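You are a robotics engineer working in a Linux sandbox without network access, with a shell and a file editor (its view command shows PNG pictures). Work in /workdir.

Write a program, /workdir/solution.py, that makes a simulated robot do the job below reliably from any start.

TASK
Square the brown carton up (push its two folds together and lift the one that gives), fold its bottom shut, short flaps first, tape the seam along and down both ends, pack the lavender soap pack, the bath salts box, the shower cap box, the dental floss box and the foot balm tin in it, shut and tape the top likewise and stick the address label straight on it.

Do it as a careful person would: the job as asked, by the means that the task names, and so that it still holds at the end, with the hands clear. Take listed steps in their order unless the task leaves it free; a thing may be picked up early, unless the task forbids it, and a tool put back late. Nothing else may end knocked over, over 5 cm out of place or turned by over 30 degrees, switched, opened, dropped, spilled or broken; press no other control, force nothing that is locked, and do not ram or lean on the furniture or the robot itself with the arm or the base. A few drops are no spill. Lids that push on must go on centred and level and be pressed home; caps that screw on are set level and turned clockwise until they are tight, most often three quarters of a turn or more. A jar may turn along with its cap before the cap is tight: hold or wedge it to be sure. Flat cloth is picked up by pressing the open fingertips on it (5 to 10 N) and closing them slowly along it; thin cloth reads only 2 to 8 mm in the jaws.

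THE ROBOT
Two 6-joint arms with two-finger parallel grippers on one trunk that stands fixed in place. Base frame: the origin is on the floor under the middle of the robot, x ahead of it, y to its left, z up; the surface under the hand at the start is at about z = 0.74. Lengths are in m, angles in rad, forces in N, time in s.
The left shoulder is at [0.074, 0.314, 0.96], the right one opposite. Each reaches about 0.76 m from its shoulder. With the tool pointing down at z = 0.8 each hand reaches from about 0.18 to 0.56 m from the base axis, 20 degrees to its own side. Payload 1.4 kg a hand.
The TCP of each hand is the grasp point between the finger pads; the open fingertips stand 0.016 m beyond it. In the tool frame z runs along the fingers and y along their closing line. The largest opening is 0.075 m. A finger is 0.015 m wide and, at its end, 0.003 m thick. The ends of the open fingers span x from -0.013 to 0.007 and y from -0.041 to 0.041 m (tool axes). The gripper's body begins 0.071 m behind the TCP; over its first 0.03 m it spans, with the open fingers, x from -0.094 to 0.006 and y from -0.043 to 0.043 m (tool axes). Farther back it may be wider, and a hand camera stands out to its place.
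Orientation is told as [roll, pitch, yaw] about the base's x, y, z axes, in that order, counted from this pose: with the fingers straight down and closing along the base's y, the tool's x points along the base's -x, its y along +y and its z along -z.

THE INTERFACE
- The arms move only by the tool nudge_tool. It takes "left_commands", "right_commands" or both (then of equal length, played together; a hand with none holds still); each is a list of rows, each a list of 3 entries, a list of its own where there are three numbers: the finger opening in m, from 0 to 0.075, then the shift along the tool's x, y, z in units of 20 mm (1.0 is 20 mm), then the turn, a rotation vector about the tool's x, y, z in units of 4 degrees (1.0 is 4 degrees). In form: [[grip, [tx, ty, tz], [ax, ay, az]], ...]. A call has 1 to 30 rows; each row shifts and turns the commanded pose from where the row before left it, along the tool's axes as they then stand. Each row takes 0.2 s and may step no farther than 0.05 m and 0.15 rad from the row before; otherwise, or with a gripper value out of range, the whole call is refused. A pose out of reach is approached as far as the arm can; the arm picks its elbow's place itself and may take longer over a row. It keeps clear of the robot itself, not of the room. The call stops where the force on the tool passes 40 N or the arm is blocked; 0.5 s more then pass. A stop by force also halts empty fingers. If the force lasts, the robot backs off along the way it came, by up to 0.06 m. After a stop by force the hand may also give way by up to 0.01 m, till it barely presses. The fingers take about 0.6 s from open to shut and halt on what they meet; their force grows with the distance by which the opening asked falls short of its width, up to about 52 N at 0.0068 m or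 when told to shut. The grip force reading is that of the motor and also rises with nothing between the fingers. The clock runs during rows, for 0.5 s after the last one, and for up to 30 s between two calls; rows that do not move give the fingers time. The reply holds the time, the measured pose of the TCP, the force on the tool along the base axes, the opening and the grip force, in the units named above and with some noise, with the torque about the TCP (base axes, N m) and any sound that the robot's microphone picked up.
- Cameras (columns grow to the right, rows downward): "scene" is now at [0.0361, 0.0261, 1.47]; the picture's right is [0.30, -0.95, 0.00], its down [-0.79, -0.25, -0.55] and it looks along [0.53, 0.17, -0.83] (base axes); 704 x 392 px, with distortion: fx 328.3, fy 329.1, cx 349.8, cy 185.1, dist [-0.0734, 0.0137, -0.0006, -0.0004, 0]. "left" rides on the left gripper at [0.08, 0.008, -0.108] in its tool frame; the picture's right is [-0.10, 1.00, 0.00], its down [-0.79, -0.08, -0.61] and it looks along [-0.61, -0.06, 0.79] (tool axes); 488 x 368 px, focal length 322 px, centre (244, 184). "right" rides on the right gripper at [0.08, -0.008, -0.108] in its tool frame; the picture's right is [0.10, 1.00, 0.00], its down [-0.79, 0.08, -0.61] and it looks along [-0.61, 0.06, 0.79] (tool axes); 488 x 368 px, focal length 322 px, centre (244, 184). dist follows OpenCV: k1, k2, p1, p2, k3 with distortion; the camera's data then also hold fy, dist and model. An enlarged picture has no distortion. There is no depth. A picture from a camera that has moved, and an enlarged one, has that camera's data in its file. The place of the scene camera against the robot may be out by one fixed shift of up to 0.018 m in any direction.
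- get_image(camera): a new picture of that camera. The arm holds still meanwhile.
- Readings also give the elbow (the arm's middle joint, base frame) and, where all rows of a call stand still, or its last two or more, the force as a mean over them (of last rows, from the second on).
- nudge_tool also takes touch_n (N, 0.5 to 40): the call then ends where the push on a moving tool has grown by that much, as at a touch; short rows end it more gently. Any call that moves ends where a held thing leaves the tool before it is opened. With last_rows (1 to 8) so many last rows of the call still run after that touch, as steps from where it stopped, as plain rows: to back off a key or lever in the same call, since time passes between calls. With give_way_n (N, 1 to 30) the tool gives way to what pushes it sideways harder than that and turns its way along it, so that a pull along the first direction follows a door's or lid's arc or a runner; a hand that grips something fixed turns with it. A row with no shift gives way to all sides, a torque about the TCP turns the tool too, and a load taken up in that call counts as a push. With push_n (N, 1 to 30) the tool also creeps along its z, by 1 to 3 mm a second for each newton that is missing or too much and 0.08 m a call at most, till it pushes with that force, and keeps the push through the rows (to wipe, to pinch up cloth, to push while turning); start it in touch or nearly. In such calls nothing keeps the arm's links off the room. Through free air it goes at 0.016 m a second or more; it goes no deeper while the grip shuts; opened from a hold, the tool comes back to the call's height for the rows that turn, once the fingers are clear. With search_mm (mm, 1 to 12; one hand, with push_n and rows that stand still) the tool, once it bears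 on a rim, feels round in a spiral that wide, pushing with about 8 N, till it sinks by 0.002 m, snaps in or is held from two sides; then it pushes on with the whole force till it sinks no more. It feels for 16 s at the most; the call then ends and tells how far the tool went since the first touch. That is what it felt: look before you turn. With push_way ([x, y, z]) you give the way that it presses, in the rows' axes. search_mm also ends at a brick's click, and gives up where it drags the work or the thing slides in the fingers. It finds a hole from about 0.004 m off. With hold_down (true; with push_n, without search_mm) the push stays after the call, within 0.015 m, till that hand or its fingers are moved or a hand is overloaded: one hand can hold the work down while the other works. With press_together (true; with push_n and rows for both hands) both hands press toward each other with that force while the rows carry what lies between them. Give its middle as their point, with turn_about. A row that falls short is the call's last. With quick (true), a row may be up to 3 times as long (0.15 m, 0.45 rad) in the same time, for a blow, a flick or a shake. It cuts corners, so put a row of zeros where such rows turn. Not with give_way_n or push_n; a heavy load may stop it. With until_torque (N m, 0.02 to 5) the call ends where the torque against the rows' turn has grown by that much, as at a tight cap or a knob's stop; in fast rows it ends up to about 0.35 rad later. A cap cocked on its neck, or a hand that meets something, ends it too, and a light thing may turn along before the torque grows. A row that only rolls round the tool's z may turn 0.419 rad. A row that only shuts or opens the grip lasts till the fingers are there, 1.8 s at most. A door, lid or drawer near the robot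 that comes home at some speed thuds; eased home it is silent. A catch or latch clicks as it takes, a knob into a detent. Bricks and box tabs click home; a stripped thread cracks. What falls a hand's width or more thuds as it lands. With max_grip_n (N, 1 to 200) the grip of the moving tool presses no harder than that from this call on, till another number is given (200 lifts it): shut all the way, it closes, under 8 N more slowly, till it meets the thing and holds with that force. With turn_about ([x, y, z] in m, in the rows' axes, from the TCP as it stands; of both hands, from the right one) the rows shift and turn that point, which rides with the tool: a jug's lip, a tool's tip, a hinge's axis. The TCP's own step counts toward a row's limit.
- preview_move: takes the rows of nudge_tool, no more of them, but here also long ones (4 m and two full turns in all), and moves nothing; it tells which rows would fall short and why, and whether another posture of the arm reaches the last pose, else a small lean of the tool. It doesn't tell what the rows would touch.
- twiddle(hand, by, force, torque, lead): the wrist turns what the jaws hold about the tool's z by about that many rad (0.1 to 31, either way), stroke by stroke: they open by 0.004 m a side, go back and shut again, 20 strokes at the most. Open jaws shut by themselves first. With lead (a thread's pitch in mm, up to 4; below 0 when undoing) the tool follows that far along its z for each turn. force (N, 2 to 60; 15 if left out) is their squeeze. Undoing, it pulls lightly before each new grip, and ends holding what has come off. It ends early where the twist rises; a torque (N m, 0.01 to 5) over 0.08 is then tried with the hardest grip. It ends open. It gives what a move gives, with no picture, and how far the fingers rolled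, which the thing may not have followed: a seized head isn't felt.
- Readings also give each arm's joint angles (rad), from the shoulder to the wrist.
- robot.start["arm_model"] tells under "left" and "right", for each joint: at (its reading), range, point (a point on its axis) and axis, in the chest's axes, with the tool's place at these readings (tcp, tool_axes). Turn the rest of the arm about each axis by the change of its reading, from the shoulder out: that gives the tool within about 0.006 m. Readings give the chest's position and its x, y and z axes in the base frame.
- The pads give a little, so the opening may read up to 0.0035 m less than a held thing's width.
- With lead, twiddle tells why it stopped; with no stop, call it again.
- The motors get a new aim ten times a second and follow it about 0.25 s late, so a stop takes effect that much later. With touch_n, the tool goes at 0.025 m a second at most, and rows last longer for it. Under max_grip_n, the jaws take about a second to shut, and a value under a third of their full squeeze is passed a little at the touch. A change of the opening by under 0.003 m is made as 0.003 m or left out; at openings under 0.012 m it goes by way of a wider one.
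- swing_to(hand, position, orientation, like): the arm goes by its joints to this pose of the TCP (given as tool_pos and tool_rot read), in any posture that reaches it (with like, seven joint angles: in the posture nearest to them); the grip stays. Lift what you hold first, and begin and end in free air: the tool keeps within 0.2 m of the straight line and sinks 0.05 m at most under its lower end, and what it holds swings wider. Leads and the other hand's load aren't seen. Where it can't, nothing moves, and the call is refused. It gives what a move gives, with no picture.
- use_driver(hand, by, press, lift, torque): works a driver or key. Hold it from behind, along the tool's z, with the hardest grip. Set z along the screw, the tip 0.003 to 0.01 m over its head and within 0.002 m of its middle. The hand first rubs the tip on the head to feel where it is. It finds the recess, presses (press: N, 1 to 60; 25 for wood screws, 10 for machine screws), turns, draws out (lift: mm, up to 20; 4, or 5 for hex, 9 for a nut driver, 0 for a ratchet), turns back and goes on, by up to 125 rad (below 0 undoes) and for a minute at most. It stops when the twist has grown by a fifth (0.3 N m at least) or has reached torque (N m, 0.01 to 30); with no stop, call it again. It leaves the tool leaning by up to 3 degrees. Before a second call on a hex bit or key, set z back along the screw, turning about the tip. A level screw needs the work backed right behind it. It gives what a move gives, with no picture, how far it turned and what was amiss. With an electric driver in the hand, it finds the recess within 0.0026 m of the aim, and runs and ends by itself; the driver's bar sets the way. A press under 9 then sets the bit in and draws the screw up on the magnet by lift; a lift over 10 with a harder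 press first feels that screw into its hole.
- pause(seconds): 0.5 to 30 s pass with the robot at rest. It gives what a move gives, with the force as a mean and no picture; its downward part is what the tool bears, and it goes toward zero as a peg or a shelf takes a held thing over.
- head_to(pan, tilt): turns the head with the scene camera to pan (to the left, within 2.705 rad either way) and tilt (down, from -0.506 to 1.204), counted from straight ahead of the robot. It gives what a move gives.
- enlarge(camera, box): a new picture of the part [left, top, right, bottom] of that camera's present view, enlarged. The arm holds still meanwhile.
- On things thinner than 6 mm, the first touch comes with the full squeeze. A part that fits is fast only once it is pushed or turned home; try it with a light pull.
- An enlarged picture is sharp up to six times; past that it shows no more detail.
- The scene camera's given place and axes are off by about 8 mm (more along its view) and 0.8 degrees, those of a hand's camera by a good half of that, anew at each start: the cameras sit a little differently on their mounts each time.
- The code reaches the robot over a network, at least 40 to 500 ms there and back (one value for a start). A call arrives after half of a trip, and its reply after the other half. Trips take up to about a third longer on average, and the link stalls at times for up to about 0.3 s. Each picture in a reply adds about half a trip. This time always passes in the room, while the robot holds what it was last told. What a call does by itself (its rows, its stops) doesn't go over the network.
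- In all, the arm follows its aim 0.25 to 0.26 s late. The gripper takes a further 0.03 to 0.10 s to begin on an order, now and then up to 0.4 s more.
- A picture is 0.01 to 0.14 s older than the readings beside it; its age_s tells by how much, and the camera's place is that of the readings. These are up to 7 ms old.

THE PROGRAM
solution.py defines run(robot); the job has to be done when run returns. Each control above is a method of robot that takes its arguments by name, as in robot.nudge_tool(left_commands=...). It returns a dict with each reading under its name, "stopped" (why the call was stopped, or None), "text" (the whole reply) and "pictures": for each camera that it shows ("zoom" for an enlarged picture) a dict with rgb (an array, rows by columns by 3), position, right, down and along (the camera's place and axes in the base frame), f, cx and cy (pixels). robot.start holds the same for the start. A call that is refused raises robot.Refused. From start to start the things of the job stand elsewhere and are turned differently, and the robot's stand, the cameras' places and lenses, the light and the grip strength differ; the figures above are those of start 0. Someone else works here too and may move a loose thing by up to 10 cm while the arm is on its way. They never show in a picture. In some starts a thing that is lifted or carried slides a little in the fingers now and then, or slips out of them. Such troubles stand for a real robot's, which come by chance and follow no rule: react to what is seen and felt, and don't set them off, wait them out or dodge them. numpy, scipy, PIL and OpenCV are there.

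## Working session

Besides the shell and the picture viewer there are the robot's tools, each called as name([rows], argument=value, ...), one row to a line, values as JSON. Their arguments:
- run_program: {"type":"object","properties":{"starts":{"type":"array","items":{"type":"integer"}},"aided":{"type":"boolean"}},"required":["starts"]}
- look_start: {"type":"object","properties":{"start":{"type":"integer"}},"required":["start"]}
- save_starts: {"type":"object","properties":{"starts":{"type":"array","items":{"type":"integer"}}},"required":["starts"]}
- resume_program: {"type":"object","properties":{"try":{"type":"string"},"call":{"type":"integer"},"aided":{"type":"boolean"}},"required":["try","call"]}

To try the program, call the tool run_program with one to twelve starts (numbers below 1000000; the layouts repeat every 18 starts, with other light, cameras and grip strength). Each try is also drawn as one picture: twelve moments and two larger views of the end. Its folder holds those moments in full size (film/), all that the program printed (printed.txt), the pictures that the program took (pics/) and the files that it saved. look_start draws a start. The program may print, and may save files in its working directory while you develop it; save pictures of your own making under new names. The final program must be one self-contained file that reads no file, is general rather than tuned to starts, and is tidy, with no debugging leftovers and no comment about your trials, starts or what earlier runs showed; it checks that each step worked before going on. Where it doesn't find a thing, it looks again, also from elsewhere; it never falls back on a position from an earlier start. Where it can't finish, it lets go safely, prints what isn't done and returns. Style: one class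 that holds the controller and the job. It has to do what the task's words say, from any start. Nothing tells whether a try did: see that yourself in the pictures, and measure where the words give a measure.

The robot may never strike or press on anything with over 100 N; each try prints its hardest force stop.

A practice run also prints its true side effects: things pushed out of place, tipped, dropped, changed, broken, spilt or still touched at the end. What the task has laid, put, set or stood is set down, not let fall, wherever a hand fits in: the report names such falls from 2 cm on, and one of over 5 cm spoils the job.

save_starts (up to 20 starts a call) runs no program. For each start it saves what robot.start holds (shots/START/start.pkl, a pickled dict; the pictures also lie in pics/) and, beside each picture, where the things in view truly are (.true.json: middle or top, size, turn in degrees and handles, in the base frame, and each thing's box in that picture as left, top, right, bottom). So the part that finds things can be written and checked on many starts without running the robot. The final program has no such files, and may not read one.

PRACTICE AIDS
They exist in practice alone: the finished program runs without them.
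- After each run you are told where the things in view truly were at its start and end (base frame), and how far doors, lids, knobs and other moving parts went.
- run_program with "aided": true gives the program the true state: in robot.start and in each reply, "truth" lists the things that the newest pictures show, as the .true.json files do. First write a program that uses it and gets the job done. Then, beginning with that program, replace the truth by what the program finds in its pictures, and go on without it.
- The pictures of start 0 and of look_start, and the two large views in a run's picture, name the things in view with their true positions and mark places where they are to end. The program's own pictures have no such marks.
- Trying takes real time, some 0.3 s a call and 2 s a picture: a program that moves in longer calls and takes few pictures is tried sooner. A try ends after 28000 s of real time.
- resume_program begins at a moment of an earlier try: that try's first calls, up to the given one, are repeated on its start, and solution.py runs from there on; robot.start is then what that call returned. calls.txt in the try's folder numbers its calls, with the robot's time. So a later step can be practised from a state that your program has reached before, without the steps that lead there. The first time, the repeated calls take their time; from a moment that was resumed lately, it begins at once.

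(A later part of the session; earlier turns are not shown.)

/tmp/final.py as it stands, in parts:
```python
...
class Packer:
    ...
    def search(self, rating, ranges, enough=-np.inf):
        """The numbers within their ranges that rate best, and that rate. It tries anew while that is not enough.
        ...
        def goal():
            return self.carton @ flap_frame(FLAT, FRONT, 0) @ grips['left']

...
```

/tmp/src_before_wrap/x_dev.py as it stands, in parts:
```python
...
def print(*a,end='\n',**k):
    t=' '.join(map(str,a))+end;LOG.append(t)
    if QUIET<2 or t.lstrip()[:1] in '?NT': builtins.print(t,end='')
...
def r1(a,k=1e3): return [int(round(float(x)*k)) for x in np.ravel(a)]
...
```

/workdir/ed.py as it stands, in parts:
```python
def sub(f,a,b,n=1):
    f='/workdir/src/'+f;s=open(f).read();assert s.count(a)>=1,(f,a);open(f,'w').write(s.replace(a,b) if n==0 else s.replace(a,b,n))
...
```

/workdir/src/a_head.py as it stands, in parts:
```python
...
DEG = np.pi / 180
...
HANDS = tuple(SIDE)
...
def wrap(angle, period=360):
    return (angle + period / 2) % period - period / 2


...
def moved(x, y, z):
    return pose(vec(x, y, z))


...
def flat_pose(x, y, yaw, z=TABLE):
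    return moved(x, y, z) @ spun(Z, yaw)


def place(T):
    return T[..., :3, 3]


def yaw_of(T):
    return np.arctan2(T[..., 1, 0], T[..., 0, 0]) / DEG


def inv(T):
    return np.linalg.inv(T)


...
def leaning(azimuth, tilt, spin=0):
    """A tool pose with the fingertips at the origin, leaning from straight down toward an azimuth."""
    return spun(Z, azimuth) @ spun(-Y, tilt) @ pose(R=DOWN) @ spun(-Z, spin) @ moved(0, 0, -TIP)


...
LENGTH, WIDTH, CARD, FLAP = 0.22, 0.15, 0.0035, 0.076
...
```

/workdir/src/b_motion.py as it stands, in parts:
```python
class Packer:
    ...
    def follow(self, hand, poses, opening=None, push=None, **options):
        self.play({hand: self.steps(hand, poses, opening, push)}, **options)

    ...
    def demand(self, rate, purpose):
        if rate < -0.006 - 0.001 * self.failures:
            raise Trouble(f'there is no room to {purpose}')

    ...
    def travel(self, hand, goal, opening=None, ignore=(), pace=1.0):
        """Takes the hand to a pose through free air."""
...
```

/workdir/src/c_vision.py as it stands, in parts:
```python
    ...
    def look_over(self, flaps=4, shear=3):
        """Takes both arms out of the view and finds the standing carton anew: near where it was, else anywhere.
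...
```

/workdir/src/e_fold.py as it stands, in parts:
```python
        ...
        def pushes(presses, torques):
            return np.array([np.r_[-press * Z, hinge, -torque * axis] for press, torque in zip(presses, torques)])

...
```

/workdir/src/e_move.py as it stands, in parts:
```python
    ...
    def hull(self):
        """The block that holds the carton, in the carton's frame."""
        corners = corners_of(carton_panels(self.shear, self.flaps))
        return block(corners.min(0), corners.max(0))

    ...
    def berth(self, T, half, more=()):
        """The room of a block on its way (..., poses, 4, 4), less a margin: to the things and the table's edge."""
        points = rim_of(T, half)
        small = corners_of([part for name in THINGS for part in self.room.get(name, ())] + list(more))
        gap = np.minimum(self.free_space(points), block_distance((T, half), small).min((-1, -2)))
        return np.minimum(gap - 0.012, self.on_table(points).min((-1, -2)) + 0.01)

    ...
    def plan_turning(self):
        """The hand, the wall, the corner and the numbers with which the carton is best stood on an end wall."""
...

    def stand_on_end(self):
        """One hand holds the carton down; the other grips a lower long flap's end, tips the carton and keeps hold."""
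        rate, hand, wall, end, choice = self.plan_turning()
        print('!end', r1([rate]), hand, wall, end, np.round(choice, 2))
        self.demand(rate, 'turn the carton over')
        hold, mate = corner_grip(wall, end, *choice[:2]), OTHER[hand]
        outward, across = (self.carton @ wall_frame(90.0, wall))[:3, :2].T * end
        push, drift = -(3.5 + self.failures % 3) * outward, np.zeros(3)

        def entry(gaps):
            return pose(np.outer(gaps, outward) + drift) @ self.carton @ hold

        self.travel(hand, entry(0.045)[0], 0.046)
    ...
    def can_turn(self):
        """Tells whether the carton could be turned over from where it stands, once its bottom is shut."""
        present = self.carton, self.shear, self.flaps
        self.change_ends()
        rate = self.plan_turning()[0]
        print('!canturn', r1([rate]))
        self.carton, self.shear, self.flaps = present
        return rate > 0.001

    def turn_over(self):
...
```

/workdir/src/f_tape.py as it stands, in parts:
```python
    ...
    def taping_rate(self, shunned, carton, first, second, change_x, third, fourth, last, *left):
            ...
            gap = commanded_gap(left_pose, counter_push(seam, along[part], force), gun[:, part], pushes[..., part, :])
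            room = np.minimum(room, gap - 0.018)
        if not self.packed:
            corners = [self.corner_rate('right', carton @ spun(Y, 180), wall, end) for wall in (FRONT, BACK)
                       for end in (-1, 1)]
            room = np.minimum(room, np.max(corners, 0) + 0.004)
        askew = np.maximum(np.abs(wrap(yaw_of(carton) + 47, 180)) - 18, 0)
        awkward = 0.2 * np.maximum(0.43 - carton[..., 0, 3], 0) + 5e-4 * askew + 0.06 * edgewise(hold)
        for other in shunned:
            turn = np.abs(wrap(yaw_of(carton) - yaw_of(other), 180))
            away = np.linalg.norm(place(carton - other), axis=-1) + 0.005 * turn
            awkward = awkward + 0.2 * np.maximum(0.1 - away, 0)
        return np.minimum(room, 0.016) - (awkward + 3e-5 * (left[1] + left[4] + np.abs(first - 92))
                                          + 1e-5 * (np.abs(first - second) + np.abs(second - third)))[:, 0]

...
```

```bash
cd /workdir && sed -n 1,166p src/e_move.py; cat src/w_job.py
```

```text
    # ---------------------------------------------------------------- moving the carton between both hands

    def is_shut(self):
        return self.flaps[UPPER, ::2].min() > 75

    def hull(self):
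        """The block that holds the carton, in the carton's frame."""
        corners = corners_of(carton_panels(self.shear, self.flaps))
        return block(corners.min(0), corners.max(0))

    def standing_room(self, cartons, more=()):
        """The room that the standing carton and its upper flaps have at some poses."""
        middle, half = block((-0.114, -0.079, -0.126), (0.114, 0.079, 0.05))
        flaps = corners_of(placed(cartons, carton_panels(self.shear, self.flaps)[4:8]))
        return np.minimum(self.berth(cartons @ middle, half, more), self.free_space(flaps) - 0.01)

    def best_place(self, rating, ranges, enough, period):
        """The x, y and yaw at which the carton stands best for a step, as near as can be to where it is."""
        near, now = self.carton, yaw_of(self.carton)

        def anywhere(x, y, yaw, *choice):
            carton = flat_pose(x, y, yaw, near[2, 3])
            away = np.hypot(x - near[0, 3], y - near[1, 3]) + 0.002 * np.abs(yaw - now)
            room = self.standing_room(carton, placed(self.homes['gun'], GUN_BLOCKS))
            return np.minimum(rating(carton, *choice), room) - 0.005 * away[:, 0]

        places = [(0.28, 0.52), (-0.28, 0.15), (now - period / 2, now + period / 2)]
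        spot, rate = self.search(anywhere, places + ranges, enough)
        print('!there', np.round(spot, 3), r1([rate]))
        return spot[:3], rate

    def arrange(self, rating, ranges, enough, period=180):
        """The best numbers for a step, as rating(carton, *numbers) judges. Where need be, the carton is moved first."""
        for attempt in range(5):
            choice, rate = self.search(lambda *choice: rating(self.carton, *choice), ranges, enough)
            print('!here', np.round(choice, 3), r1([rate]))
            if rate >= enough or self.is_shut() and not self.packed:
                self.demand(rate, 'work on the carton')
                return choice
            spot, better = self.best_place(rating, ranges, enough, period)
            if rate >= max(better - 0.001 - 0.002 * attempt, enough - 0.012):
                return choice
            if self.is_shut():
                self.slide(spot, period, 2 * HINGE[0] + CARD, (0.095, 0.055))
                self.look_over()
            else:
                self.drag(*spot, period)
        raise Trouble('there is no place on the table where the arms can work on the carton')

    def flap_hold(self, wall, along, side, skew):
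        return flap_frame(self.shear, wall, self.flaps[UPPER, wall]) @ flap_grip(along, GRIP_DEPTH, side, skew)

    def glance(self, hand):
        """Lines a hand up with the carton by a picture of its own. The correction lasts till the hand travels on."""
        picture, spread = self.hand_picture(hand), np.r_[POSTURE_ERRORS, np.where(self.flaps[UPPER] < 75, 2, 0.01)]

        def flaps(x):
            return self.flaps + [x[6:], [0] * 4]

        def camera(picture, x):
            return self.camera_of(picture, {hand: self.errors[hand] + np.r_[x[:6], np.zeros(6)]})

        first = np.r_[self.rough_errors([picture], POSTURE_ERRORS), np.zeros(4)]
        x, (share,) = self.fit_outline([picture], lambda x: placed(self.carton, carton_panels(self.shear, flaps(x))),
                                       np.zeros(10), spread, (14, 10, 6, 4, 3), camera, first)
        print('!glance', hand, r1((apply(forward(hand, self.aim[hand] + x[:6]), Z * .04) - apply(self.aimed(hand), Z * .04)) @ self.aimed(hand)[:3, :3]), r1(x[6:], 1), r1([np.linalg.norm(x / spread) / 10, share], 100))
        if share < 0.4:
            self.confirm()
            return
        self.flaps = flaps(x)
        self.read_flaps({**picture, 'pose': camera(picture, x)}, 12)
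        self.trim(hand, self.trims[hand] + x[:6])

    def flap_opening(self):
        """How wide the fingers open to take a long flap. Two that are bent in leave little room between them."""
        return 0.04 if self.flaps[UPPER, ::2].sum() < 70 else 0.024

    def flap_room(self, wall, along, side, skew):
        """How far the open hand stays from the carton on its way to a grip on a flap."""
        balls = hand_balls(self.flap_opening())
        centres = apply(self.flap_hold(wall, along, side, skew) @ off_flap(skew, vec(0, 0.017, 0.034, 0.05)),
                        balls[:, :3])
        return np.min([(block_distance(panel, centres) - balls[:, 3]).min((-1, -2))
                       for panel in carton_panels(self.shear, self.flaps)[:8]], 0)

    def take_flap(self, hand, hold, skew=0):
        """Grips a flap at a hold that is given in the carton's frame."""
        self.travel(hand, self.carton @ hold @ off_flap(skew), self.flap_opening())
        self.glance(hand)
        self.follow(hand, self.carton @ hold @ off_flap(skew, vec(0.047, 0.043, 0.037, 0.029, 0.019, 0.008, 0)))
        self.grip(hand, 0, max_grip_n=200)
        self.check_flap(hand)

    def has_flap(self, hand):
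        self.rep('flap',0)
        return 0.001 < self.state[hand + '_grip_width'] < 0.008

    def check_flap(self, hand):
        if not self.has_flap(hand):
            raise Trouble('the flap is not between the fingers')

    def leave_flap(self, hand, skew=0, distance=0.048):
        self.grip(hand, 0.024)
        self.move(hand, self.aimed(hand) @ off_flap(skew, distance), 0.012)

    def dragging_rates(self, cartons, most):
        """The room that each grip for dragging has on a way of the carton, given the most that it can have."""
        panels, rates = carton_panels(self.shear, self.flaps)[:8], np.where(most > -0.006, 0.0, -1)
        for (hand, wall), row in zip(DRAGGERS, rates):
            poses, some = cartons @ self.flap_hold(wall, *DRAG_GRIPS.T[..., None]), row == 0
            row[some] = np.minimum(inverse(hand, poses[some])[1].min(-1), 0)
            if (some := row == 0).any():
                others = placed(cartons, panels[4:4 + wall] + panels[5 + wall:])
                row[some] = np.minimum(self.rate(hand, poses[some], (), opening=0.004, other=False, more=others),
                                       self.rate(hand, poses[some, -1:] @ off_flap(DRAG_GRIPS[some, 2:]), (),
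                                                 opening=0.036, other=False))
        return np.minimum(np.minimum(rates, 0.008) - 0.003 * np.abs(DRAG_GRIPS[:, 0]), most)

    def plan_dragging(self, x, y, yaw, period):
        """The first leg and its grip, on the shortest way over some random stops to near a place and turn."""
        height = self.carton[2, 3]
        scatter = np.linspace(0, (0.03, 0.04, 12), 60) * self.random.normal(size=(60, 3))
        goals = vec(x, y, yaw + period * np.arange(60)) + scatter
        stops = np.vstack([goals, self.random.uniform((0.3, -0.28, 0), (0.54, 0.15, 360), (900, 3))])
        stops = stops[self.standing_room(flat_pose(*stops.T[..., None], height)) > -0.004][:260]
        stops = np.vstack([(*self.carton[:2, 3], yaw_of(self.carton)), stops])
        most = np.array([self.flap_room(wall, *DRAG_GRIPS.T[..., None]) + 0.002 for _, wall in DRAGGERS])
        rates = np.array([self.dragging_rates(flat_pose(*stop, height)[None], most) for stop in stops], np.float32)
        rooms = np.array([np.minimum(one, rates).max((1, 2)) for one in rates])
        legs, grips = wrap(stops - stops[:, None]), {}
        misses = np.hypot(*(stops[:, :2] - (x, y)).T) + 0.002 * np.abs(wrap(stops[:, 2] - yaw, period))

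        def way(a, b, count):
            return flat_pose(*(stops[a] + np.linspace(0, legs[a, b], count)).T, height)

        for _ in range(400):
            costs = 1 + np.linalg.norm(legs * (2, 2, 0.002), axis=2) + 300 * np.maximum(0.006 - rooms, 0)
            totals, before = dijkstra(costs, indices=0, return_predecessors=True)
            path = [1 + (totals + 40 * misses)[1:].argmin()]
            while path[0]:
                path.insert(0, before[path[0]])
            unchecked = [leg for leg in zip(path, path[1:]) if leg not in grips]
            if not unchecked:
                break
            for a, b in unchecked:
                cartons = way(a, b, 8)[1:]
                grips[a, b] = self.dragging_rates(cartons, np.minimum(rates[a], rates[b]))
                rooms[a, b] = min(grips[a, b].max(), self.standing_room(cartons) + 0.008)
        self.demand(rooms[0, path[1]], 'move the carton')
        dragger, grip = divmod(grips[0, path[1]].argmax(), len(DRAG_GRIPS))
        print('!drag', _, r1(rooms[path[:-1], path[1:]]), *DRAGGERS[dragger], np.round(DRAG_GRIPS[grip], 2), *[r1(stops[k] * (1, 1, .001)) for k in path[1:]], r1([misses[path[-1]]]))
        return way(0, path[1], max(14, int(abs(legs[0, path[1], 2]) / 5))), *DRAGGERS[dragger], DRAG_GRIPS[grip]

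    def drag(self, *goal):
        """Takes the carton by a long flap and slides it toward a place and turn."""
        cartons, hand, wall, grip = self.plan_dragging(*goal)
        hold = self.flap_hold(wall, *grip)
        self.park(OTHER[hand])
        self.take_flap(hand, hold, grip[2])
        cartons = pose(np.linspace(place(self.carton - cartons[0]), 0, len(cartons))) @ cartons
        self.follow(hand, raised(cartons, 0.005) @ hold, push=0.5 * self.weight * Z)
        self.carton = cartons[-1]
        self.move(hand, raised(self.carton, -0.001) @ hold)
        self.leave_flap(hand, grip[2])
        self.look_over()

    # ---------------------------------------------------------------- the job

    def let_go(self):
        """Sets down what the hands carry, opens them and takes them clear."""
        taken = [carried[0] for carried in self.carried.values() if carried]
        for hand in HANDS:
            with suppress(*self.mishaps):
                if self.carried[hand] and self.holding(hand):
                    self.lay(hand, self.things[self.carried[hand][0]])
                self.release(hand, min(self.state[hand + '_grip_width'] + 0.022, OPEN))
                if self.clearance(hand, self.aim[hand], more=self.panels()) < 0.02:
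                    ways = [self.aimed(hand) @ moved(0, 0, -0.05), raised(self.aimed(hand), 0.05)]
                    self.move(hand, max(ways, key=lambda T: min(inverse(hand, T)[1], 0)), 0.012)
                self.park(hand)
        if self.shear != FLAT:
            with suppress(*self.mishaps):
                self.look_over(10, 4)
        for name in taken:
            with suppress(*self.mishaps):
                if name not in GOODS or not self.lies_in_carton(name):
                    self.find(name)

    def shutting(self, end, peak):
        return [(f'folding the short flaps of the {end}', self.fold_short_flaps, peak),
                (f'folding the front flap of the {end}', self.crease, FRONT),
                (f'folding the back flap of the {end}', self.crease, BACK), (f'taping the {end}', self.tape)]

    def work(self):
        """Does the steps in their order. A step that goes wrong is tried again."""
        steps = [('finding the things', self.look_round),
                 ('laying the tape gun ready', lambda: self.move_gun(self.turning_place())),
                 ('squaring the carton up', self.square_up), *self.shutting('bottom', 150),
                 ('turning the carton over', self.turn_over),
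                 *((f'packing the {name}', self.pack, name) for row in ROWS for name in row),
                 *self.shutting('top', 138),
                 ('laying the label on', self.stick_label), ('pressing the label', self.press_label),
                 ('putting the tape gun back', lambda: self.move_gun(self.homes['gun']))]
        for number, (name, step, *arguments) in enumerate(steps):
            if self.dstep(number, name): continue
            for self.failures in range(7):
                try:
                    step(*arguments)
                    break
                except self.mishaps as trouble:
                    reason = trouble
                    self.dtrouble(trouble)
                    self.let_go()
            else:
                print(f'Not done, because {reason}:', ', '.join(name for name, *_ in steps[number:]))
                return
        print('The carton is packed, taped and labelled.')
```

```bash
cd /workdir && awk '/^# 6/,/^# 7/' runs/132_start127/log.txt | grep -v ripple | sed 's/\]\[/]\n[/g; s/\]MOVED/]\nMOVED/g; s/\]cut/]\ncut/g; s/\]hold/]\nhold/g' | sed -n '/^hold/,/^cut/p'; for r in 115 117 110 128 129 130 131 133 134 135 136; do echo $r $(grep -o "MOVED brown carton \[[^]]*\] roll" runs/132_start$r/log.txt | sed 's/MOVED brown carton//; s/roll//; s/ //g'); done
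```

```text
hold l[84,-54,55]F[0,-1,12]w39.8 r[-52,-26,243]F[-1,0,7]w21.8 C[467,-112,866]y148t90 
[ 31 -2 11 t -13 1 0 T 25 -8 13 a -1 1 g -1 0  rip]
[ 21 -2 10 t -10 2 0 T 15 -6 13 a -1 1 g 0 0  rip]
[ 9 -2 10 t -9 3 0 T 5 -6 13 a -1 1 g 0 1 ]
[ -2 -2 10 t -7 4 0 T -8 -7 12 a -1 1 g 0 0  rip]
[ -13 -2 10 t -6 4 0 T -18 -8 12 a -1 1 g -1 0 ]
[ -23 -1 10 t -5 5 0 T -27 -6 13 a -1 1 g 0 1  rip]
[ -35 -2 9 t -5 6 0 T -40 -8 11 a -2 1 g -1 0  rip]
[ -45 -1 10 t -4 6 0 T -49 -6 13 a -1 1 g 0 1 ]
[ -58 -1 8 t -4 6 0 T -61 -6 13 a -1 1 g 0 1  rip]
[ -68 -2 8 t -4 7 0 T -73 -7 11 a -1 1 g 0 0 ]
[ -80 -2 9 t -4 7 0 T -85 -7 11 a -2 1 g -1 1  rip]
[ -82 -1 9 t -4 8 0 T -85 -6 12 a -2 1 g 0 1 ]
[ -88 1 9 t -6 9 0 T -92 -5 12 a -2 1 g -1 1 ]
[ -92 3 10 t -5 8 0 T -97 -2 12 a -1 1 g 0 1  rip]
[ -95 3 10 t -4 7 0 T -99 -2 14 a -1 1 g -1 2 ]
[ -99 1 10 t -4 6 0 T -105 -2 11 a 0 1 g 0 1 ]
[ -101 2 10 t -3 6 0 T -105 -1 13 a 0 1 g 0 1 ]
[ -109 2 10 t -4 5 0 T -113 -1 13 a 0 1 g 0 1 ]
[ -115 3 8 t -2 4 0 T -119 0 11 a 0 1 g 0 2 ]
[ -123 2 -2 t 1 3 0 T -129 -1 -1 a 1 1 g 0 1 ]
[ -123 -2 -10 t 1 2 0 T -130 -2 -10 a 1 2 g 0 1 ]
[ -123 -3 -12 t 8 3 19 T -131 -2 -13 a 1 2 g 1 0 ]
[ -122 -3 -13 t 6 4 19 T -130 -2 -13 a 0 1 g 1 1  rip]
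[ -121 -2 -12 t 4 5 17 T -130 0 -12 a 0 1 g 1 1 ]
[ -120 0 -14 t 3 6 12 T -130 0 -15 a -1 1 g 1 0 ]
[ -122 2 -27 t 2 6 7 T -130 0 -27 a -1 0 g 0 0  rip]
[ -122 2 -42 t 2 5 3 T -130 2 -42 a 0 0 g 0 0  rip]
MOVED brown carton [9, 22, -1, 15, -1] roll:2327 run_tape:2506 tape:2461
[ -107 -12 -56 t 1 4 1 T -133 -7 -57 a -17 2 g 0 1 ]
MOVED brown carton [2, 9, 0, 4, 0] roll:2327 run_tape:2508 tape:2461
[ -99 -16 -56 t 1 8 0 T -134 -14 -59 a -22 3 g 0 0 ]
MOVED brown carton [5, 4, -2, 3, 0] roll:2327 run_tape:2508 tape:2461
[ -94 -14 -57 t 1 13 0 T -137 -12 -58 a -25 3 g 0 0  snap]
cut l[88,-54,46]F[-3,0,11]w40.3 r[205,-28,134]F[4,3,0]w22.0 C[482,-76,866]y170t90 
115 [4,-8,0,3,2] [5,-4,-2,1,0]
117 [6,10,-1,8,0]
110 [0,-1,0,4,0]
128
129 [3,5,0,3,2]
130 [-2,4,1,2,0]
131 [1,-4,-2,0,0]
133 [1,4,-2,2,0]
134
135 [4,4,0,3,1] [3,4,0,2,0]
136
```

```bash
cd /workdir && grep -n "ALONG_WALL\|GENTLY\|HOLD_DOWN\|TAPING_RANGES\|SHUTTING\|LAST_TAIL" src/a_head.py; sed -n '/def taping_poses/,/box = /p' src/f_tape.py; sed -n '/^def counter_push/,/^$/p;/^def roller_push/,/^$/p;/^def pressing/,/^$/p' src/a_head.py; sed -n '/def slide/,/^$/p' src/d_square.py
cat > /tmp/st.py <<'E'
import re,glob
for f in sorted(glob.glob('/workdir/runs/1[23][0-9]_start*/log.txt')):
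    t=open(f).read()
    for m in re.finditer(r'hold l\[(-?\d+),(-?\d+),(-?\d+)\]F\[[^\]]*\]w[\d.]+ r\S+ C\[(-?\d+),(-?\d+),(-?\d+)\]y(-?\d+)t(\d+)',t):
        c=re.search(r'cut l\S+ r\S+ C\[(-?\d+),(-?\d+),(-?\d+)\]y(-?\d+)t(\d+)',t[m.end():m.end()+6000])
        if c and m[6]=='866': print(f.split('/')[3],m[1],m[2],'yaw',m[7],'dyaw',int(c[4])-int(m[7]),'tilt',c[5],end=' | ')
E
python3 /tmp/st.py
```

```text
401:ROLLED, TAIL, LAST_TAIL, CUTTING = LENGTH / 2 + CARD + ROLLER_RADIUS, 0.05, 0.057, 66.0
403:TAPING_RANGES = [(85, 105), (65, 100), (-0.01, 0.05), (60, 90), (22, 38), (22, 38),
405:ALONG_WALL, ALONG_TOP, GENTLY = 6.0, 8.0, 2.6
408:SHUTTING, HOLD_DOWN, HOLD_OPENING, LEAST_CREASE = 17.0, 13.0, 0.04, 33
    def taping_poses(self, carton, press_x, press_tilt, hold_x, azimuth, tilt, spin):
        """The seam, and where the left hand first presses the flaps shut and later holds the carton down."""
        seam = seam_of(carton)
        return seam, pressing(seam, press_x, 0, 0, press_tilt), pressing(seam, hold_x, 0.052, azimuth, tilt, spin)

    def taping_rate(self, shunned, carton, first, second, change_x, third, fourth, last, *left):
        seam, press, hold = self.taping_poses(carton, *left)
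        box = [block((-0.1135, -0.0785, -0.2), (0.1135, 0.0785, 0), seam)]
def pressing(surface, x, y, *lean):
    """The half open tool with its lower fingertip on a level surface."""
    T = leaning(*lean)
    return surface @ moved(x, y, 0.001 + HOLD_OPENING / 2 * np.abs(T[..., 2, 1])) @ T

def roller_push(seam, along, upward):
    force = np.multiply(seam[..., :3, 0], along[..., None]) + upward[..., None] * Z
    return np.concatenate(np.broadcast_arrays(force, apply(inv(TAPING), ROLLER)), -1)

def counter_push(seam, along, down):
    """The push of the hand that holds the carton down while the roller pushes it along."""
    return -0.5 * seam[..., :3, 0] * along[..., None] - down * Z

    def slide(self, goal, period, top, reach):
        """Both hands press on the carton's top, within a reach of its middle, and slide it toward a goal."""
        start, (middle, half) = (*self.carton[:2, 3], yaw_of(self.carton)), self.hull()
        foot = inv(flat_pose(*start))
        walls = placed(foot, self.panels()[:4])

120_start67 42 -53 yaw 144 dyaw 2 tilt 90 | 120_start69 36 -53 yaw 143 dyaw 0 tilt 90 | 120_start70 39 -54 yaw 141 dyaw 0 tilt 90 | 120_start71 46 -53 yaw 133 dyaw 1 tilt 90 | 120_start72 38 -52 yaw 146 dyaw 0 tilt 90 | 120_start74 -12 -53 yaw 155 dyaw 2 tilt 90 | 120_start75 41 -53 yaw 149 dyaw 3 tilt 90 | 120_start77 45 -52 yaw 137 dyaw 4 tilt 90 | 120_start79 -40 -53 yaw 145 dyaw 2 tilt 90 | 120_start81 85 -54 yaw 124 dyaw 6 tilt 90 | 120_start82 -40 -55 yaw 148 dyaw 0 tilt 90 | 125_start101 38 -53 yaw 143 dyaw 1 tilt 90 | 125_start102 41 -52 yaw 139 dyaw 0 tilt 90 | 125_start103 -10 -54 yaw 144 dyaw 1 tilt 90 | 125_start104 41 -53 yaw 143 dyaw 1 tilt 90 | 125_start105 45 -53 yaw 147 dyaw 2 tilt 90 | 125_start107 37 -56 yaw 153 dyaw 0 tilt 90 | 125_start90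 42 -54 yaw 145 dyaw 0 tilt 90 | 125_start91 44 -54 yaw 145 dyaw 0 tilt 90 | 125_start93 40 -53 yaw 146 dyaw 0 tilt 90 | 125_start94 44 -52 yaw 149 dyaw 2 tilt 90 | 125_start97 41 -53 yaw 146 dyaw 2 tilt 90 | 125_start98 75 -53 yaw 148 dyaw 6 tilt 90 | 131_start101 76 -53 yaw 130 dyaw 0 tilt 90 | 131_start102 20 -53 yaw 151 dyaw 3 tilt 90 | 131_start107 62 -58 yaw 152 dyaw 2 tilt 90 | 131_start110 83 -54 yaw 151 dyaw 3 tilt 90 | 131_start113 78 -52 yaw 140 dyaw 4 tilt 90 | 131_start118 84 -51 yaw 149 dyaw 12 tilt 90 | 131_start121 -39 -53 yaw 145 dyaw 4 tilt 90 | 131_start124 76 -52 yaw 147 dyaw 2 tilt 90 | 131_start90 73 -54 yaw 149 dyaw 0 tilt 90 | 131_start93 73 -52 yaw 145 dyaw 3 tilt 90 | 132_start110 1 -55 yaw 152 dyaw 4 tilt 90 | 132_start115 43 53 yaw -32 dyaw 3 tilt 90 | 132_start117 81 -54 yaw 144 dyaw 8 tilt 90 | 132_start127 84 -54 yaw 148 dyaw 22 tilt 90 | 132_start128 -13 -55 yaw 152 dyaw 2 tilt 90 | 132_start129 53 -53 yaw 147 dyaw 3 tilt 90 | 132_start130 83 -50 yaw 151 dyaw 3 tilt 90 | 132_start131 46 -52 yaw 148 dyaw 0 tilt 90 | 132_start133 56 -54 yaw 150 dyaw 3 tilt 90 | 132_start134 44 -53 yaw 146 dyaw 2 tilt 90 | 132_start135 84 -53 yaw 131 dyaw 5 tilt 90 | 132_start136 -15 -53 yaw 149 dyaw 1 tilt 90 | 
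```

```bash
cd /workdir && sed -n '/def free_space/,/def plan(/p' src/b_motion.py; sed -n '/^def leaning/,/^$/p;/^def flat_pose/,/^$/p;/^def lifted/,/^$/p;/^def joined/,/^$/p;/^def glide/,/^$/p;/^def hand_balls/,/^$/p;/^def edgewise/,/^$/p' src/a_head.py; sed -n 398,410p src/a_head.py; sed -n '/def look_over/,/^$/p;/def park/,/^$/p' src/c_vision.py
```

```text
    def free_space(self, points, ignore=()):
        """How far points (..., poses, n, 3) stay from the things on the table."""
        return np.min([block_distance(obstacle, points).min((-1, -2)) for name, blocks in self.room.items()
                       for obstacle in blocks if name != 'table' and name not in ignore], 0)

    def search(self, rating, ranges, enough=-np.inf):
        """The numbers within their ranges that rate best, and that rate. It tries anew while that is not enough.

        Clouds of random trials move toward their best members and shrink; the worse half is dropped now and then.
        """
        low, high = np.array(ranges, float).T
        best, best_rate = None, -np.inf

        def rated(trials):
            nonlocal best, best_rate
            numbers = low + trials.reshape(-1, len(low)) * (high - low)
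            rates = rating(*numbers.T[..., None])
            if rates.max() > best_rate:
                best, best_rate = numbers[rates.argmax()], rates.max()
            return rates.reshape(trials.shape[:-1])

        for _ in range(3):
            trials = self.random.random((3, 192, len(low)))
            middles = np.vstack(trials)[np.argsort(-np.concatenate([rated(part) for part in trials]))[:12], None]
            spreads = np.full(middles.shape, 0.18)
            for k in range(6 + len(low)):
                size = 192 // len(middles)
                trials = np.clip(middles + spreads * self.random.normal(size=(len(middles), size, len(low))), 0, 1)
                rates = rated(trials)
                elite = np.take_along_axis(trials, np.argsort(-rates)[:, :size // 5, None], 1)
                weights = np.log((size // 5 + 0.5) / np.arange(1, size // 5 + 1))[None]
                weights /= weights.sum()
                spreads = np.sqrt(0.6 * spreads ** 2 + 0.4 * weights @ (elite - middles) ** 2)
                middles = weights @ elite
                if (k + 1) % (2 + len(low) // 6) == 0:
                    kept = np.argsort(-rates.max(1))[:max(len(middles) // 2, 1)]
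                    middles, spreads = middles[kept], spreads[kept]
            if best_rate >= enough:
                break
        return best, best_rate

    def demand(self, rate, purpose):
        if rate < -0.006 - 0.001 * self.failures:
            raise Trouble(f'there is no room to {purpose}')

    def way_out(self, hand, q, ignore):
        """Joint angles that lead as directly as can be from a tight place to where there is room."""
        way = [q]
        while len(way) < 7 and (room := self.clearance(hand, way[-1], ignore)) < 0.03:
            trials = way[-1] + vec(0.015, 0.03, 0.045)[:, None, None] * unit(self.random.normal(size=(400, 6))) / SWEEPS
            within = np.minimum(trials - Q_MIN, Q_MAX - trials).min(-1) > 0.02
            gains = (self.clearance(hand, trials, ignore) - room) * within / vec(1, 2, 3)[:, None]
            best = gains.min(0).argmax()
            if gains[:, best].min() < 0.0008:
                break
            way.append(trials[-1, best])
        return way

    def plan(self, hand, start, goal, ignore=(), gap=0.025):
def flat_pose(x, y, yaw, z=TABLE):
    return moved(x, y, z) @ spun(Z, yaw)

def leaning(azimuth, tilt, spin=0):
    """A tool pose with the fingertips at the origin, leaning from straight down toward an azimuth."""
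    return spun(Z, azimuth) @ spun(-Y, tilt) @ pose(R=DOWN) @ spun(-Z, spin) @ moved(0, 0, -TIP)

def joined(*ways):
    """One way (..., poses, 4, 4) out of several, one after the other."""
    ways = [way[None] if way.ndim == 2 else way for way in ways]
    front = np.broadcast_shapes(*(way.shape[:-3] for way in ways))
    return np.concatenate([np.broadcast_to(way, front + way.shape[-3:]) for way in ways], -3)

def hand_balls(opening):
    finger = FINGER + vec(0, opening / 2, 0, 0)
    return np.vstack([PALM, finger, finger * vec(1, -1, 1, 1)])

def glide(keys, counts):
    """Values that go straight from each key (a list of numbers) to the next, in so many steps."""
    keys = [vec(*key) for key in keys]
    keys = [key[None] if key.ndim == 1 else key for key in keys]
    keys = np.broadcast_arrays(*keys)
    parts = [a + (b - a) * np.arange(1, n + 1)[:, None] / n for a, b, n in zip(keys, keys[1:], counts) if n]
    return np.moveaxis(np.concatenate(parts, -2), -1, 0)

def edgewise(T):
    """How much a pressing finger is like a blade. That digs into card and takes it along when it leaves."""
    return np.maximum(np.abs(T[..., 2, 1]) - 0.57, 0)

def lifted(T, times=1):
    """A tool pose drawn back along the fingers and upward."""
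    return raised(T @ moved(0, 0, -0.018 * times), 0.012 * times)

CARRYING_RANGES = [(-0.09, -0.055), (10, 45)]

# The roller's distance from the carton's middle on an end wall, the tape's length down it, the pitch that cuts.
ROLLED, TAIL, LAST_TAIL, CUTTING = LENGTH / 2 + CARD + ROLLER_RADIUS, 0.05, 0.057, 66.0
# Pitches of the gun and the place where the left hand changes its hold; then the left hand's two holds.
TAPING_RANGES = [(85, 105), (65, 100), (-0.01, 0.05), (60, 90), (22, 38), (22, 38),
                 (-0.08, -0.04), (20, 48), (-0.082, 0.04), (-110, 30), (20, 55), (40, 220)]
ALONG_WALL, ALONG_TOP, GENTLY = 6.0, 8.0, 2.6
# How far the hand may be steered off its way; the room that the far end of the handle needs beside the left forearm.
TRIMS, HANDLE_ROOM = vec(0.04, 0.018, 0.04), 0.048
SHUTTING, HOLD_DOWN, HOLD_OPENING, LEAST_CREASE = 17.0, 13.0, 0.04, 33
# Where a lower long flap is gripped at its end; the ranges of a grip on a free edge and of the tipped carton's place.
CORNER_GRIP = 0.089
    def park(self, *hands):
        for hand in hands:
            rest = moved(0.25, 0.42 * SIDE[hand], 1.0) @ leaning(25 * SIDE[hand], 5)
            if np.linalg.norm(place(self.aimed(hand)) - place(rest)) > 0.02:
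                self.travel(hand, rest)
                self.synchronise(hand)

    def look_over(self, flaps=4, shear=3):
        """Takes both arms out of the view and finds the standing carton anew: near where it was, else anywhere.
```

```bash
cd /workdir && sed -n '/def clearance/,/def free_space/p;/def plan(/,$p' src/b_motion.py; sed -n '/def look_over/,$p' src/c_vision.py; grep -n "^FINGER\|^PALM\|^TIP\b\|TIP =" -A2 src/a_head.py
```

```text
    def clearance(self, hand, q, ignore=(), opening=None, other=True, more=(), held=None):
        """Least distance of the arm at joint angles (..., 6) from the room, from more blocks and from the other arm."""
        shape = self.opening[hand] if opening is None else opening, self.held[hand] if held is None else held
        centres, radii = arm_balls(hand, q, *shape)
        centres, least = centres.astype(np.float32), np.full(centres.shape[:-2], 1.0)
        if 'tips' in ignore:
            centres, radii = np.delete(centres, FINGERTIPS, -2), np.delete(radii, FINGERTIPS)
        for name, blocks in {**self.room, 'more': more}.items():
            first = 4 if name == 'robot' else 0
            for obstacle in () if name in ignore else blocks:
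                least = np.minimum(least, (block_distance(obstacle, centres[..., first:, :]) - radii[first:]).min(-1))
        read = forward(hand, q - self.errors[hand][:6])
        for obstacle, guards in GUARDED:
            least = np.minimum(least, (block_distance(obstacle, apply(read, guards[:, :3])) - guards[:, 3]).min(-1))
        least = np.minimum(least, ball_gap(centres[..., 16:, :], radii[16:], centres[..., :10, :], radii[:10]) + 0.01)
        if other is not False:
            mate = OTHER[hand]
            other = self.aim[mate] if other is True else other
            truly = ball_gap(centres, radii, *arm_balls(mate, other, self.opening[mate], self.held[mate]))
            as_read = ball_gap(*arm_balls(hand, q - self.errors[hand][:6], shape[0]),
                               *arm_balls(mate, other - self.errors[mate][:6], self.opening[mate]))
            least = np.minimum(least, np.minimum(truly, as_read + 0.002) - 0.01)
        return least

    def rate(self, hand, ways, ignore=('tips',), push=None, **options):
        """How much room each of some ways (..., poses, 4, 4) leaves: to obstacles, and to joint limits (a tenth)."""
        q, margin = inverse(hand, ways)
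        room = np.minimum(margin / 10, self.clearance(hand, q, ignore, **options))
        if push is not None:
            q = q + bend_for(hand, q, push)
            limits = np.minimum(q - Q_MIN, Q_MAX - q).min(-1) / 10
            options.update(more=(), held=np.empty((0, 4)))
            room = np.minimum(np.minimum(room, limits), self.clearance(hand, q, set(self.room) - {'robot'}, **options))
        return room.min(-1)

    def free_space(self, points, ignore=()):
    def plan(self, hand, start, goal, ignore=(), gap=0.025):
        """A way through joint space that keeps clear of everything (two trees grown toward each other)."""
        ends = np.array([start, goal])
        end_gaps = np.minimum(self.clearance(hand, ends, ignore), gap) - 0.002

        def free(a, b):
            count = int(np.abs((b - a) * SWEEPS).max() / 0.02) + 2
            q = np.linspace(a, b, count)
            away = np.abs((q[:, None] - ends) * SWEEPS).max(-1)
            needed = np.minimum((end_gaps + 0.08 * away).min(-1), gap)
            return all((self.clearance(hand, q[i::3], ignore) >= needed[i::3]).all() for i in range(min(3, count)))

        if free(start, goal):
            return [start, goal]
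        trees = [([start], [None]), ([goal], [None])]
        low = np.maximum(ends.min(0) - 0.9, Q_MIN + vec(.1, .1, .5, .1, .1, .1))
        high = np.minimum(ends.max(0) + 0.9, Q_MAX - 0.1)

        def nearest(tree, q):
            return int(np.linalg.norm((np.array(tree[0]) - q) * SWEEPS, axis=1).argmin())

        def branch(tree, i):
            return [] if i is None else branch(tree, tree[1][i]) + [tree[0][i]]

        for attempt in range(1500):
            tree, mate = trees[attempt % 2], trees[1 - attempt % 2]
            wish = self.random.uniform(low, high)
            i = nearest(tree, wish)
            reach = wish - tree[0][i]
            new = tree[0][i] + reach * min(1, self.random.uniform(0.05, 0.4) / np.linalg.norm(reach * SWEEPS))
            if not free(tree[0][i], new):
                continue
            tree[0].append(new)
            tree[1].append(i)
            j = nearest(mate, new)
            if free(new, mate[0][j]):
                way = branch(tree, len(tree[0]) - 1) + branch(mate, j)[::-1]
                way = way[::-1] if attempt % 2 else way
                for _ in range(25):
                    if len(way) > 2:
                        a, b = sorted(self.random.choice(len(way) - 1, 2, replace=False))
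                        p, q = (way[k] + (way[k + 1] - way[k]) * self.random.random() for k in (a, b))
                        if free(p, q):
                            way = way[:a + 1] + [p, q] + way[b + 1:]
                return way
        if gap < 0.005:
            raise Trouble(f'there is no free way for the {hand} arm')
        return self.plan(hand, start, goal, ignore, gap / 2)

    def travel(self, hand, goal, opening=None, ignore=(), pace=1.0):
        """Takes the hand to a pose through free air."""
        q, margin = inverse(hand, goal)
        if margin < -0.1:
            raise Trouble(f'the {hand} hand cannot reach that far')
        q, opening = np.clip(q, Q_MIN + 0.02, Q_MAX - 0.02), self.opening[hand] if opening is None else opening
        self.trim(hand, np.zeros(6))
        for _ in range(3):
            if hand in self.astray:
                self.catch_up(hand)
            self.opening[hand] = max(opening, self.opening[hand])
            self.room['carton'] = self.panels()
            try:
                out, back = self.way_out(hand, self.aim[hand], ignore), self.way_out(hand, q, ignore)
                way = out[:-1] + self.plan(hand, out[-1], back[-1], ignore) + back[-2::-1]
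            finally:
                del self.room['carton']
            fine = np.vstack([np.linspace(a, b, 40) for a, b in zip(way, way[1:])])
            _, _, tcp, R = chain(hand, fine)
            rows = np.r_[0, np.cumsum(np.maximum(np.linalg.norm(np.diff(tcp, axis=0), axis=1) / 0.04,
                                                 np.linalg.norm(np.diff(R, axis=0), axis=(1, 2)) / 0.18))] / pace
            marks = rows[-1] - np.r_[np.linspace(rows[-1], 1, int(rows[-1]) + 1)[1:], 0.4, 0.1, 0]
            path = np.column_stack([np.interp(marks, rows, column) for column in fine.T])
            self.play({hand: [(one, opening, None) for one in path]})
            miss = np.abs((self.joints(hand) - q) / FRICTION_LEAD).max()
            print('~', r1((self.joints(hand) - q) / FRICTION_LEAD, 1), end='') if miss > 2.5 else 0
            if miss < 9:
                if miss > 3.5 or hand in self.astray:
                    with suppress(self.robot.Refused):
                        self.synchronise(hand)
                    print('~~', r1((self.joints(hand) - q) / FRICTION_LEAD, 1), end='')
                return
            print('?desync', hand, r1(self.joints(hand) - q))
            self.astray.add(hand)
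        raise Trouble(f'the {hand} arm does not follow its command')
    def look_over(self, flaps=4, shear=3):
        """Takes both arms out of the view and finds the standing carton anew: near where it was, else anywhere.

        Its flaps and its shear may have changed by about so many degrees, and shut flaps may have sprung open.
        """
        def survey(spread):
            return self.survey([picture], (0.012, 0.012, 0), (0, 0, 5), shear, spread * (self.flaps < 75) * [[1], [0]],
                               (30, 20, 12, 6, 3, 3))[0]

        self.park(*HANDS)
        before, foot, shut = (self.carton, self.shear, self.flaps), flat_pose(*self.carton[:2, 3], 0), self.is_shut()
        shape = apply(inv(foot), corners_of(self.panels()))
        for attempt in range(3):
            picture = self.scene_picture(place(self.carton), 0.24 + 0.06 * attempt)
            T = self.locate('carton', picture, shape) if attempt else foot
            if T is not None:
                self.carton = flat_pose(*T[:2, 3], wrap(yaw_of(T), 180)) @ inv(foot) @ self.carton
                survey(flaps)
                shown = self.read_flaps(picture)
                if shut and (attempt == 2 or shown[::2].any()):
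                    self.flaps[UPPER, ::2] = 55
                share = survey(np.where(shown, 1.5, flaps))
                self.read_flaps(picture)
                self.rep('seen',0)
                if share > 0.7:
                    return
            print('?look again', self.misfit)
            self.carton, self.shear, self.flaps = before
        raise Trouble('the carton does not stand as it should')
30:TIP, OPEN = 0.016, 0.075
31-
32-# Balls (x, y, z, radius) that fill the palm and one finger, in tool axes.
33:PALM = np.array([(-.044, 0, -.135, .033), (-.044, 0, -.105, .033), (-.075, 0, -.092, .02),
34-                 (.08, 0, -.114, .02), (.048, 0, -.116, .012), (.02, 0, -.116, .014)]
35-                + [(x, y, -.072, .015) for x in (-.009, -.032, -.056, -.079) for y in (-.029, .029)])
36:FINGER = np.array([(x, .011, -.054, .013) for x in (-.009, -.032, -.056, -.079)]
37-                  + [(-.007, .008, -.033, .01), (-.026, .008, -.033, .01), (-.045, .007, -.033, .009),
38-                     (-.005, .003, -.014, .007), (-.018, .003, -.014, .007), (-.031, .003, -.016, .007),
--
42:FINGERTIPS = np.r_[LIMBS[6][-6:], LIMBS[7][-6:]]
43-
44-
```

```bash
cd /workdir && cat > /tmp/p.py <<'E'
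from ed import *
sub('e_move.py','''    def stand_on_end(self):
        """One hand holds the carton down; the other grips a lower long flap's end, tips the carton and keeps hold."""
        rate, hand, wall, end, choice = self.plan_turning()
        print('!end', r1([rate]), hand, wall, end, np.round(choice, 2))
''','''    def shove(self, goal):
        """Pushes the carton, which stands on its open flaps, by a long wall so that it slides and swings to a goal."""
        (middle, half), foot = self.hull(), flat_pose(*self.carton[:2, 3], yaw_of(self.carton), self.carton[2, 3])

        def way(count, side, along, distance, *lean):
            steps = np.linspace(-0.25, 1.25, count)
            slid = -np.sign(side) * distance * steps.clip(0, 1) / (1 + (along / SWING) ** 2)
            feet = foot @ flat_pose(0, slid, slid * along / SWING ** 2 / DEG, 0)
            across = np.sign(side) * (WIDTH / 2 + CARD + 0.1 * np.abs(steps - steps.clip(0, 1)))
            return feet @ inv(foot) @ self.carton, feet @ moved(along, across, -0.025) @ leaning(*lean)

        def rating(hand, *choice):
            cartons, poses = way(7, *choice)
            room = np.minimum(self.berth(cartons @ middle, half) + 0.008,
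                              self.rate(hand, poses, opening=0, other=False, more=[(cartons @ middle, half)]))
            return np.minimum(room, 0.006) - 0.15 * apart(cartons[:, -1], goal)

        ranges = [(-1, 1), (-0.095, 0.095), (0, 0.1), (-180, 180), (20, 80), (-180, 180)]
        options = {hand: self.search(partial(rating, hand), ranges, 0.003) for hand in HANDS}
        hand = max(HANDS, key=lambda hand: options[hand][1])
        print('!shove', hand, np.round(options[hand][0], 3), r1([options[hand][1]]))
        self.demand(options[hand][1] + 0.15 * apart(self.carton, goal) - 0.006, 'push the carton back')
        cartons, poses = way(30, *options[hand][0])
        self.travel(hand, poses[0], 0)
        self.follow(hand, poses)
        self.carton = cartons[-1]
        self.look_over(2, 0)

    def stand_on_end(self):
        """One hand holds the carton down; the other grips a lower long flap's end, tips the carton and keeps hold."""
        rate, hand, wall, end, choice = self.plan_turning()
        if rate < -0.004 and apart(self.carton, self.turnable) > 0.012:
            self.shove(self.turnable)
            rate, hand, wall, end, choice = self.plan_turning()
        print('!end', r1([rate]), hand, wall, end, np.round(choice, 2))
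''')
sub('e_move.py','''        self.carton, self.shear, self.flaps = present
        return rate > 0.001''','''        self.carton, self.shear, self.flaps = present
        self.turnable = self.carton
        return rate > 0.001''')
sub('f_tape.py','''        for other in shunned:
            turn = np.abs(wrap(yaw_of(carton) - yaw_of(other), 180))
            away = np.linalg.norm(place(carton - other), axis=-1) + 0.005 * turn
            awkward = awkward + 0.2 * np.maximum(0.1 - away, 0)
''','''        for other in shunned:
            awkward = awkward + 0.2 * np.maximum(0.1 - apart(carton, other, 0.005), 0)
        if not self.packed:
            # Held down at a corner, the empty carton swings round when the roller pushes.
            awkward = awkward + 0.08 * np.maximum(-0.045 - left[2], 0)
''')
sub('a_head.py','''def edgewise(T):''','''def apart(T, other, per_degree=0.002):
    """How far two places of the carton are apart, with their turns counted in."""
    turn = np.abs(wrap(yaw_of(T) - yaw_of(other), 180))
    return np.linalg.norm(place(T - other), axis=-1) + per_degree * turn


def edgewise(T):''')
sub('a_head.py','''CORNER_GRIP = 0.089''','''CORNER_GRIP = 0.089''')
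E
PYTHONPATH=. python3 /tmp/p.py; sed -n 412,425p src/a_head.py; grep -n "^LENGTH\|WIDTH *[,=]" src/a_head.py | head; sed -n '/def __init__/,/^$/p' src/b_motion.py; grep -n "def follow" -A10 src/b_motion.py;  cat mk.sh; sed -n '/^def resume/,/^def /p' src/x_dev.py
```

```text
def pressing(surface, x, y, *lean):
    """The half open tool with its lower fingertip on a level surface."""
    T = leaning(*lean)
    return surface @ moved(x, y, 0.001 + HOLD_OPENING / 2 * np.abs(T[..., 2, 1])) @ T


def apart(T, other, per_degree=0.002):
    """How far two places of the carton are apart, with their turns counted in."""
    turn = np.abs(wrap(yaw_of(T) - yaw_of(other), 180))
    return np.linalg.norm(place(T - other), axis=-1) + per_degree * turn


269:LENGTH, WIDTH, CARD, FLAP = 0.22, 0.15, 0.0035, 0.076
389:HANDLE_Y, HANDLE_WIDTH, TAPE_WIDTH = -0.0178, 0.022, 0.048
    def __init__(self, robot):
        self.robot = robot
        self.mishaps = Trouble, robot.Refused, ValueError, LookupError, cv2.error
        self.state = dict(robot.start)
        self.random = np.random.default_rng(0)
        self.room = {'robot': [PLATE, MAST], 'table': [block((-1, -2, 0), (2, 2, TABLE))]}
        self.table, self.overview, self.failures = None, None, 0
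        self.rolling, self.sounds, self.bearing = None, [], 0
        self.things, self.homes, self.packed, self.sizes, self.weight = {}, {}, {}, dict(GOODS), 1.0
        self.carton, self.shear, self.flaps, self.stands = None, FLAT, np.zeros((2, 4)), []
        self.opening = {hand: self.state[hand + '_grip_width'] for hand in HANDS}
        self.carried, self.held, self.load = (dict.fromkeys(HANDS) for _ in range(3))
        self.errors = {'scene': np.zeros(6), 'left': np.zeros(12), 'right': np.zeros(12)}
        self.mounts = {hand: inv(self.read_pose(hand)) @ camera_pose(self.state['pictures'][hand]) for hand in HANDS}
        self.trims = {hand: np.zeros(6) for hand in HANDS}
        self.aim, self.command, self.lead, self.astray = {}, {}, {}, set()
        for hand in HANDS:
            self.restart(hand)

124:    def follow(self, hand, poses, opening=None, push=None, **options):
125-        self.play({hand: self.steps(hand, poses, opening, push)}, **options)
126-
127-    def grip(self, hand, opening, **options):
128-        self.follow(hand, [self.aimed(hand)] * 2, opening, **options)
129-
130-    def move(self, hand, goal, step=0.02, opening=None, push=None, **options):
131-        """Moves one hand in a straight line."""
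132-        self.follow(hand, line(self.aimed(hand), goal, step), opening, push, **options)
133-
134-    # ---------------------------------------------------------------- way finding
#!/bin/bash
# mk.sh e.py [run tag]  : with run+tag embeds that saved state and prints the call to resume from
cd /workdir; cat src/[a-w]_*.py src/x_dev.py "$1" > solution.py
if [ -n "$2" ]; then python3 - "$2" "$3" <<'PY'
import sys,glob,base64,pickle,re
d=glob.glob('/workdir/runs/'+sys.argv[1]+'*')[0];f=glob.glob(d+'/**/'+sys.argv[2]+'.pkl',recursive=True)[0];b=open(f,'rb').read()
open('/workdir/solution.py','a').write('\nSTATE=%r\n'%base64.b64encode(b))
c=pickle.loads(b)['_clock'];print(d,c,[l.strip()[:70] for l in open(d+'/calls.txt') if 'pause' in l and any(abs(float(x)-c)<.8 for x in re.findall(r'\d+\.\d+',l))])
PY
fi
python3 -m py_compile solution.py
def resume(robot):
    s=Packer.__new__(Packer);s.robot=robot;s.state=dict(robot.start);s.random=np.random.default_rng(0);s.dload();return s
```

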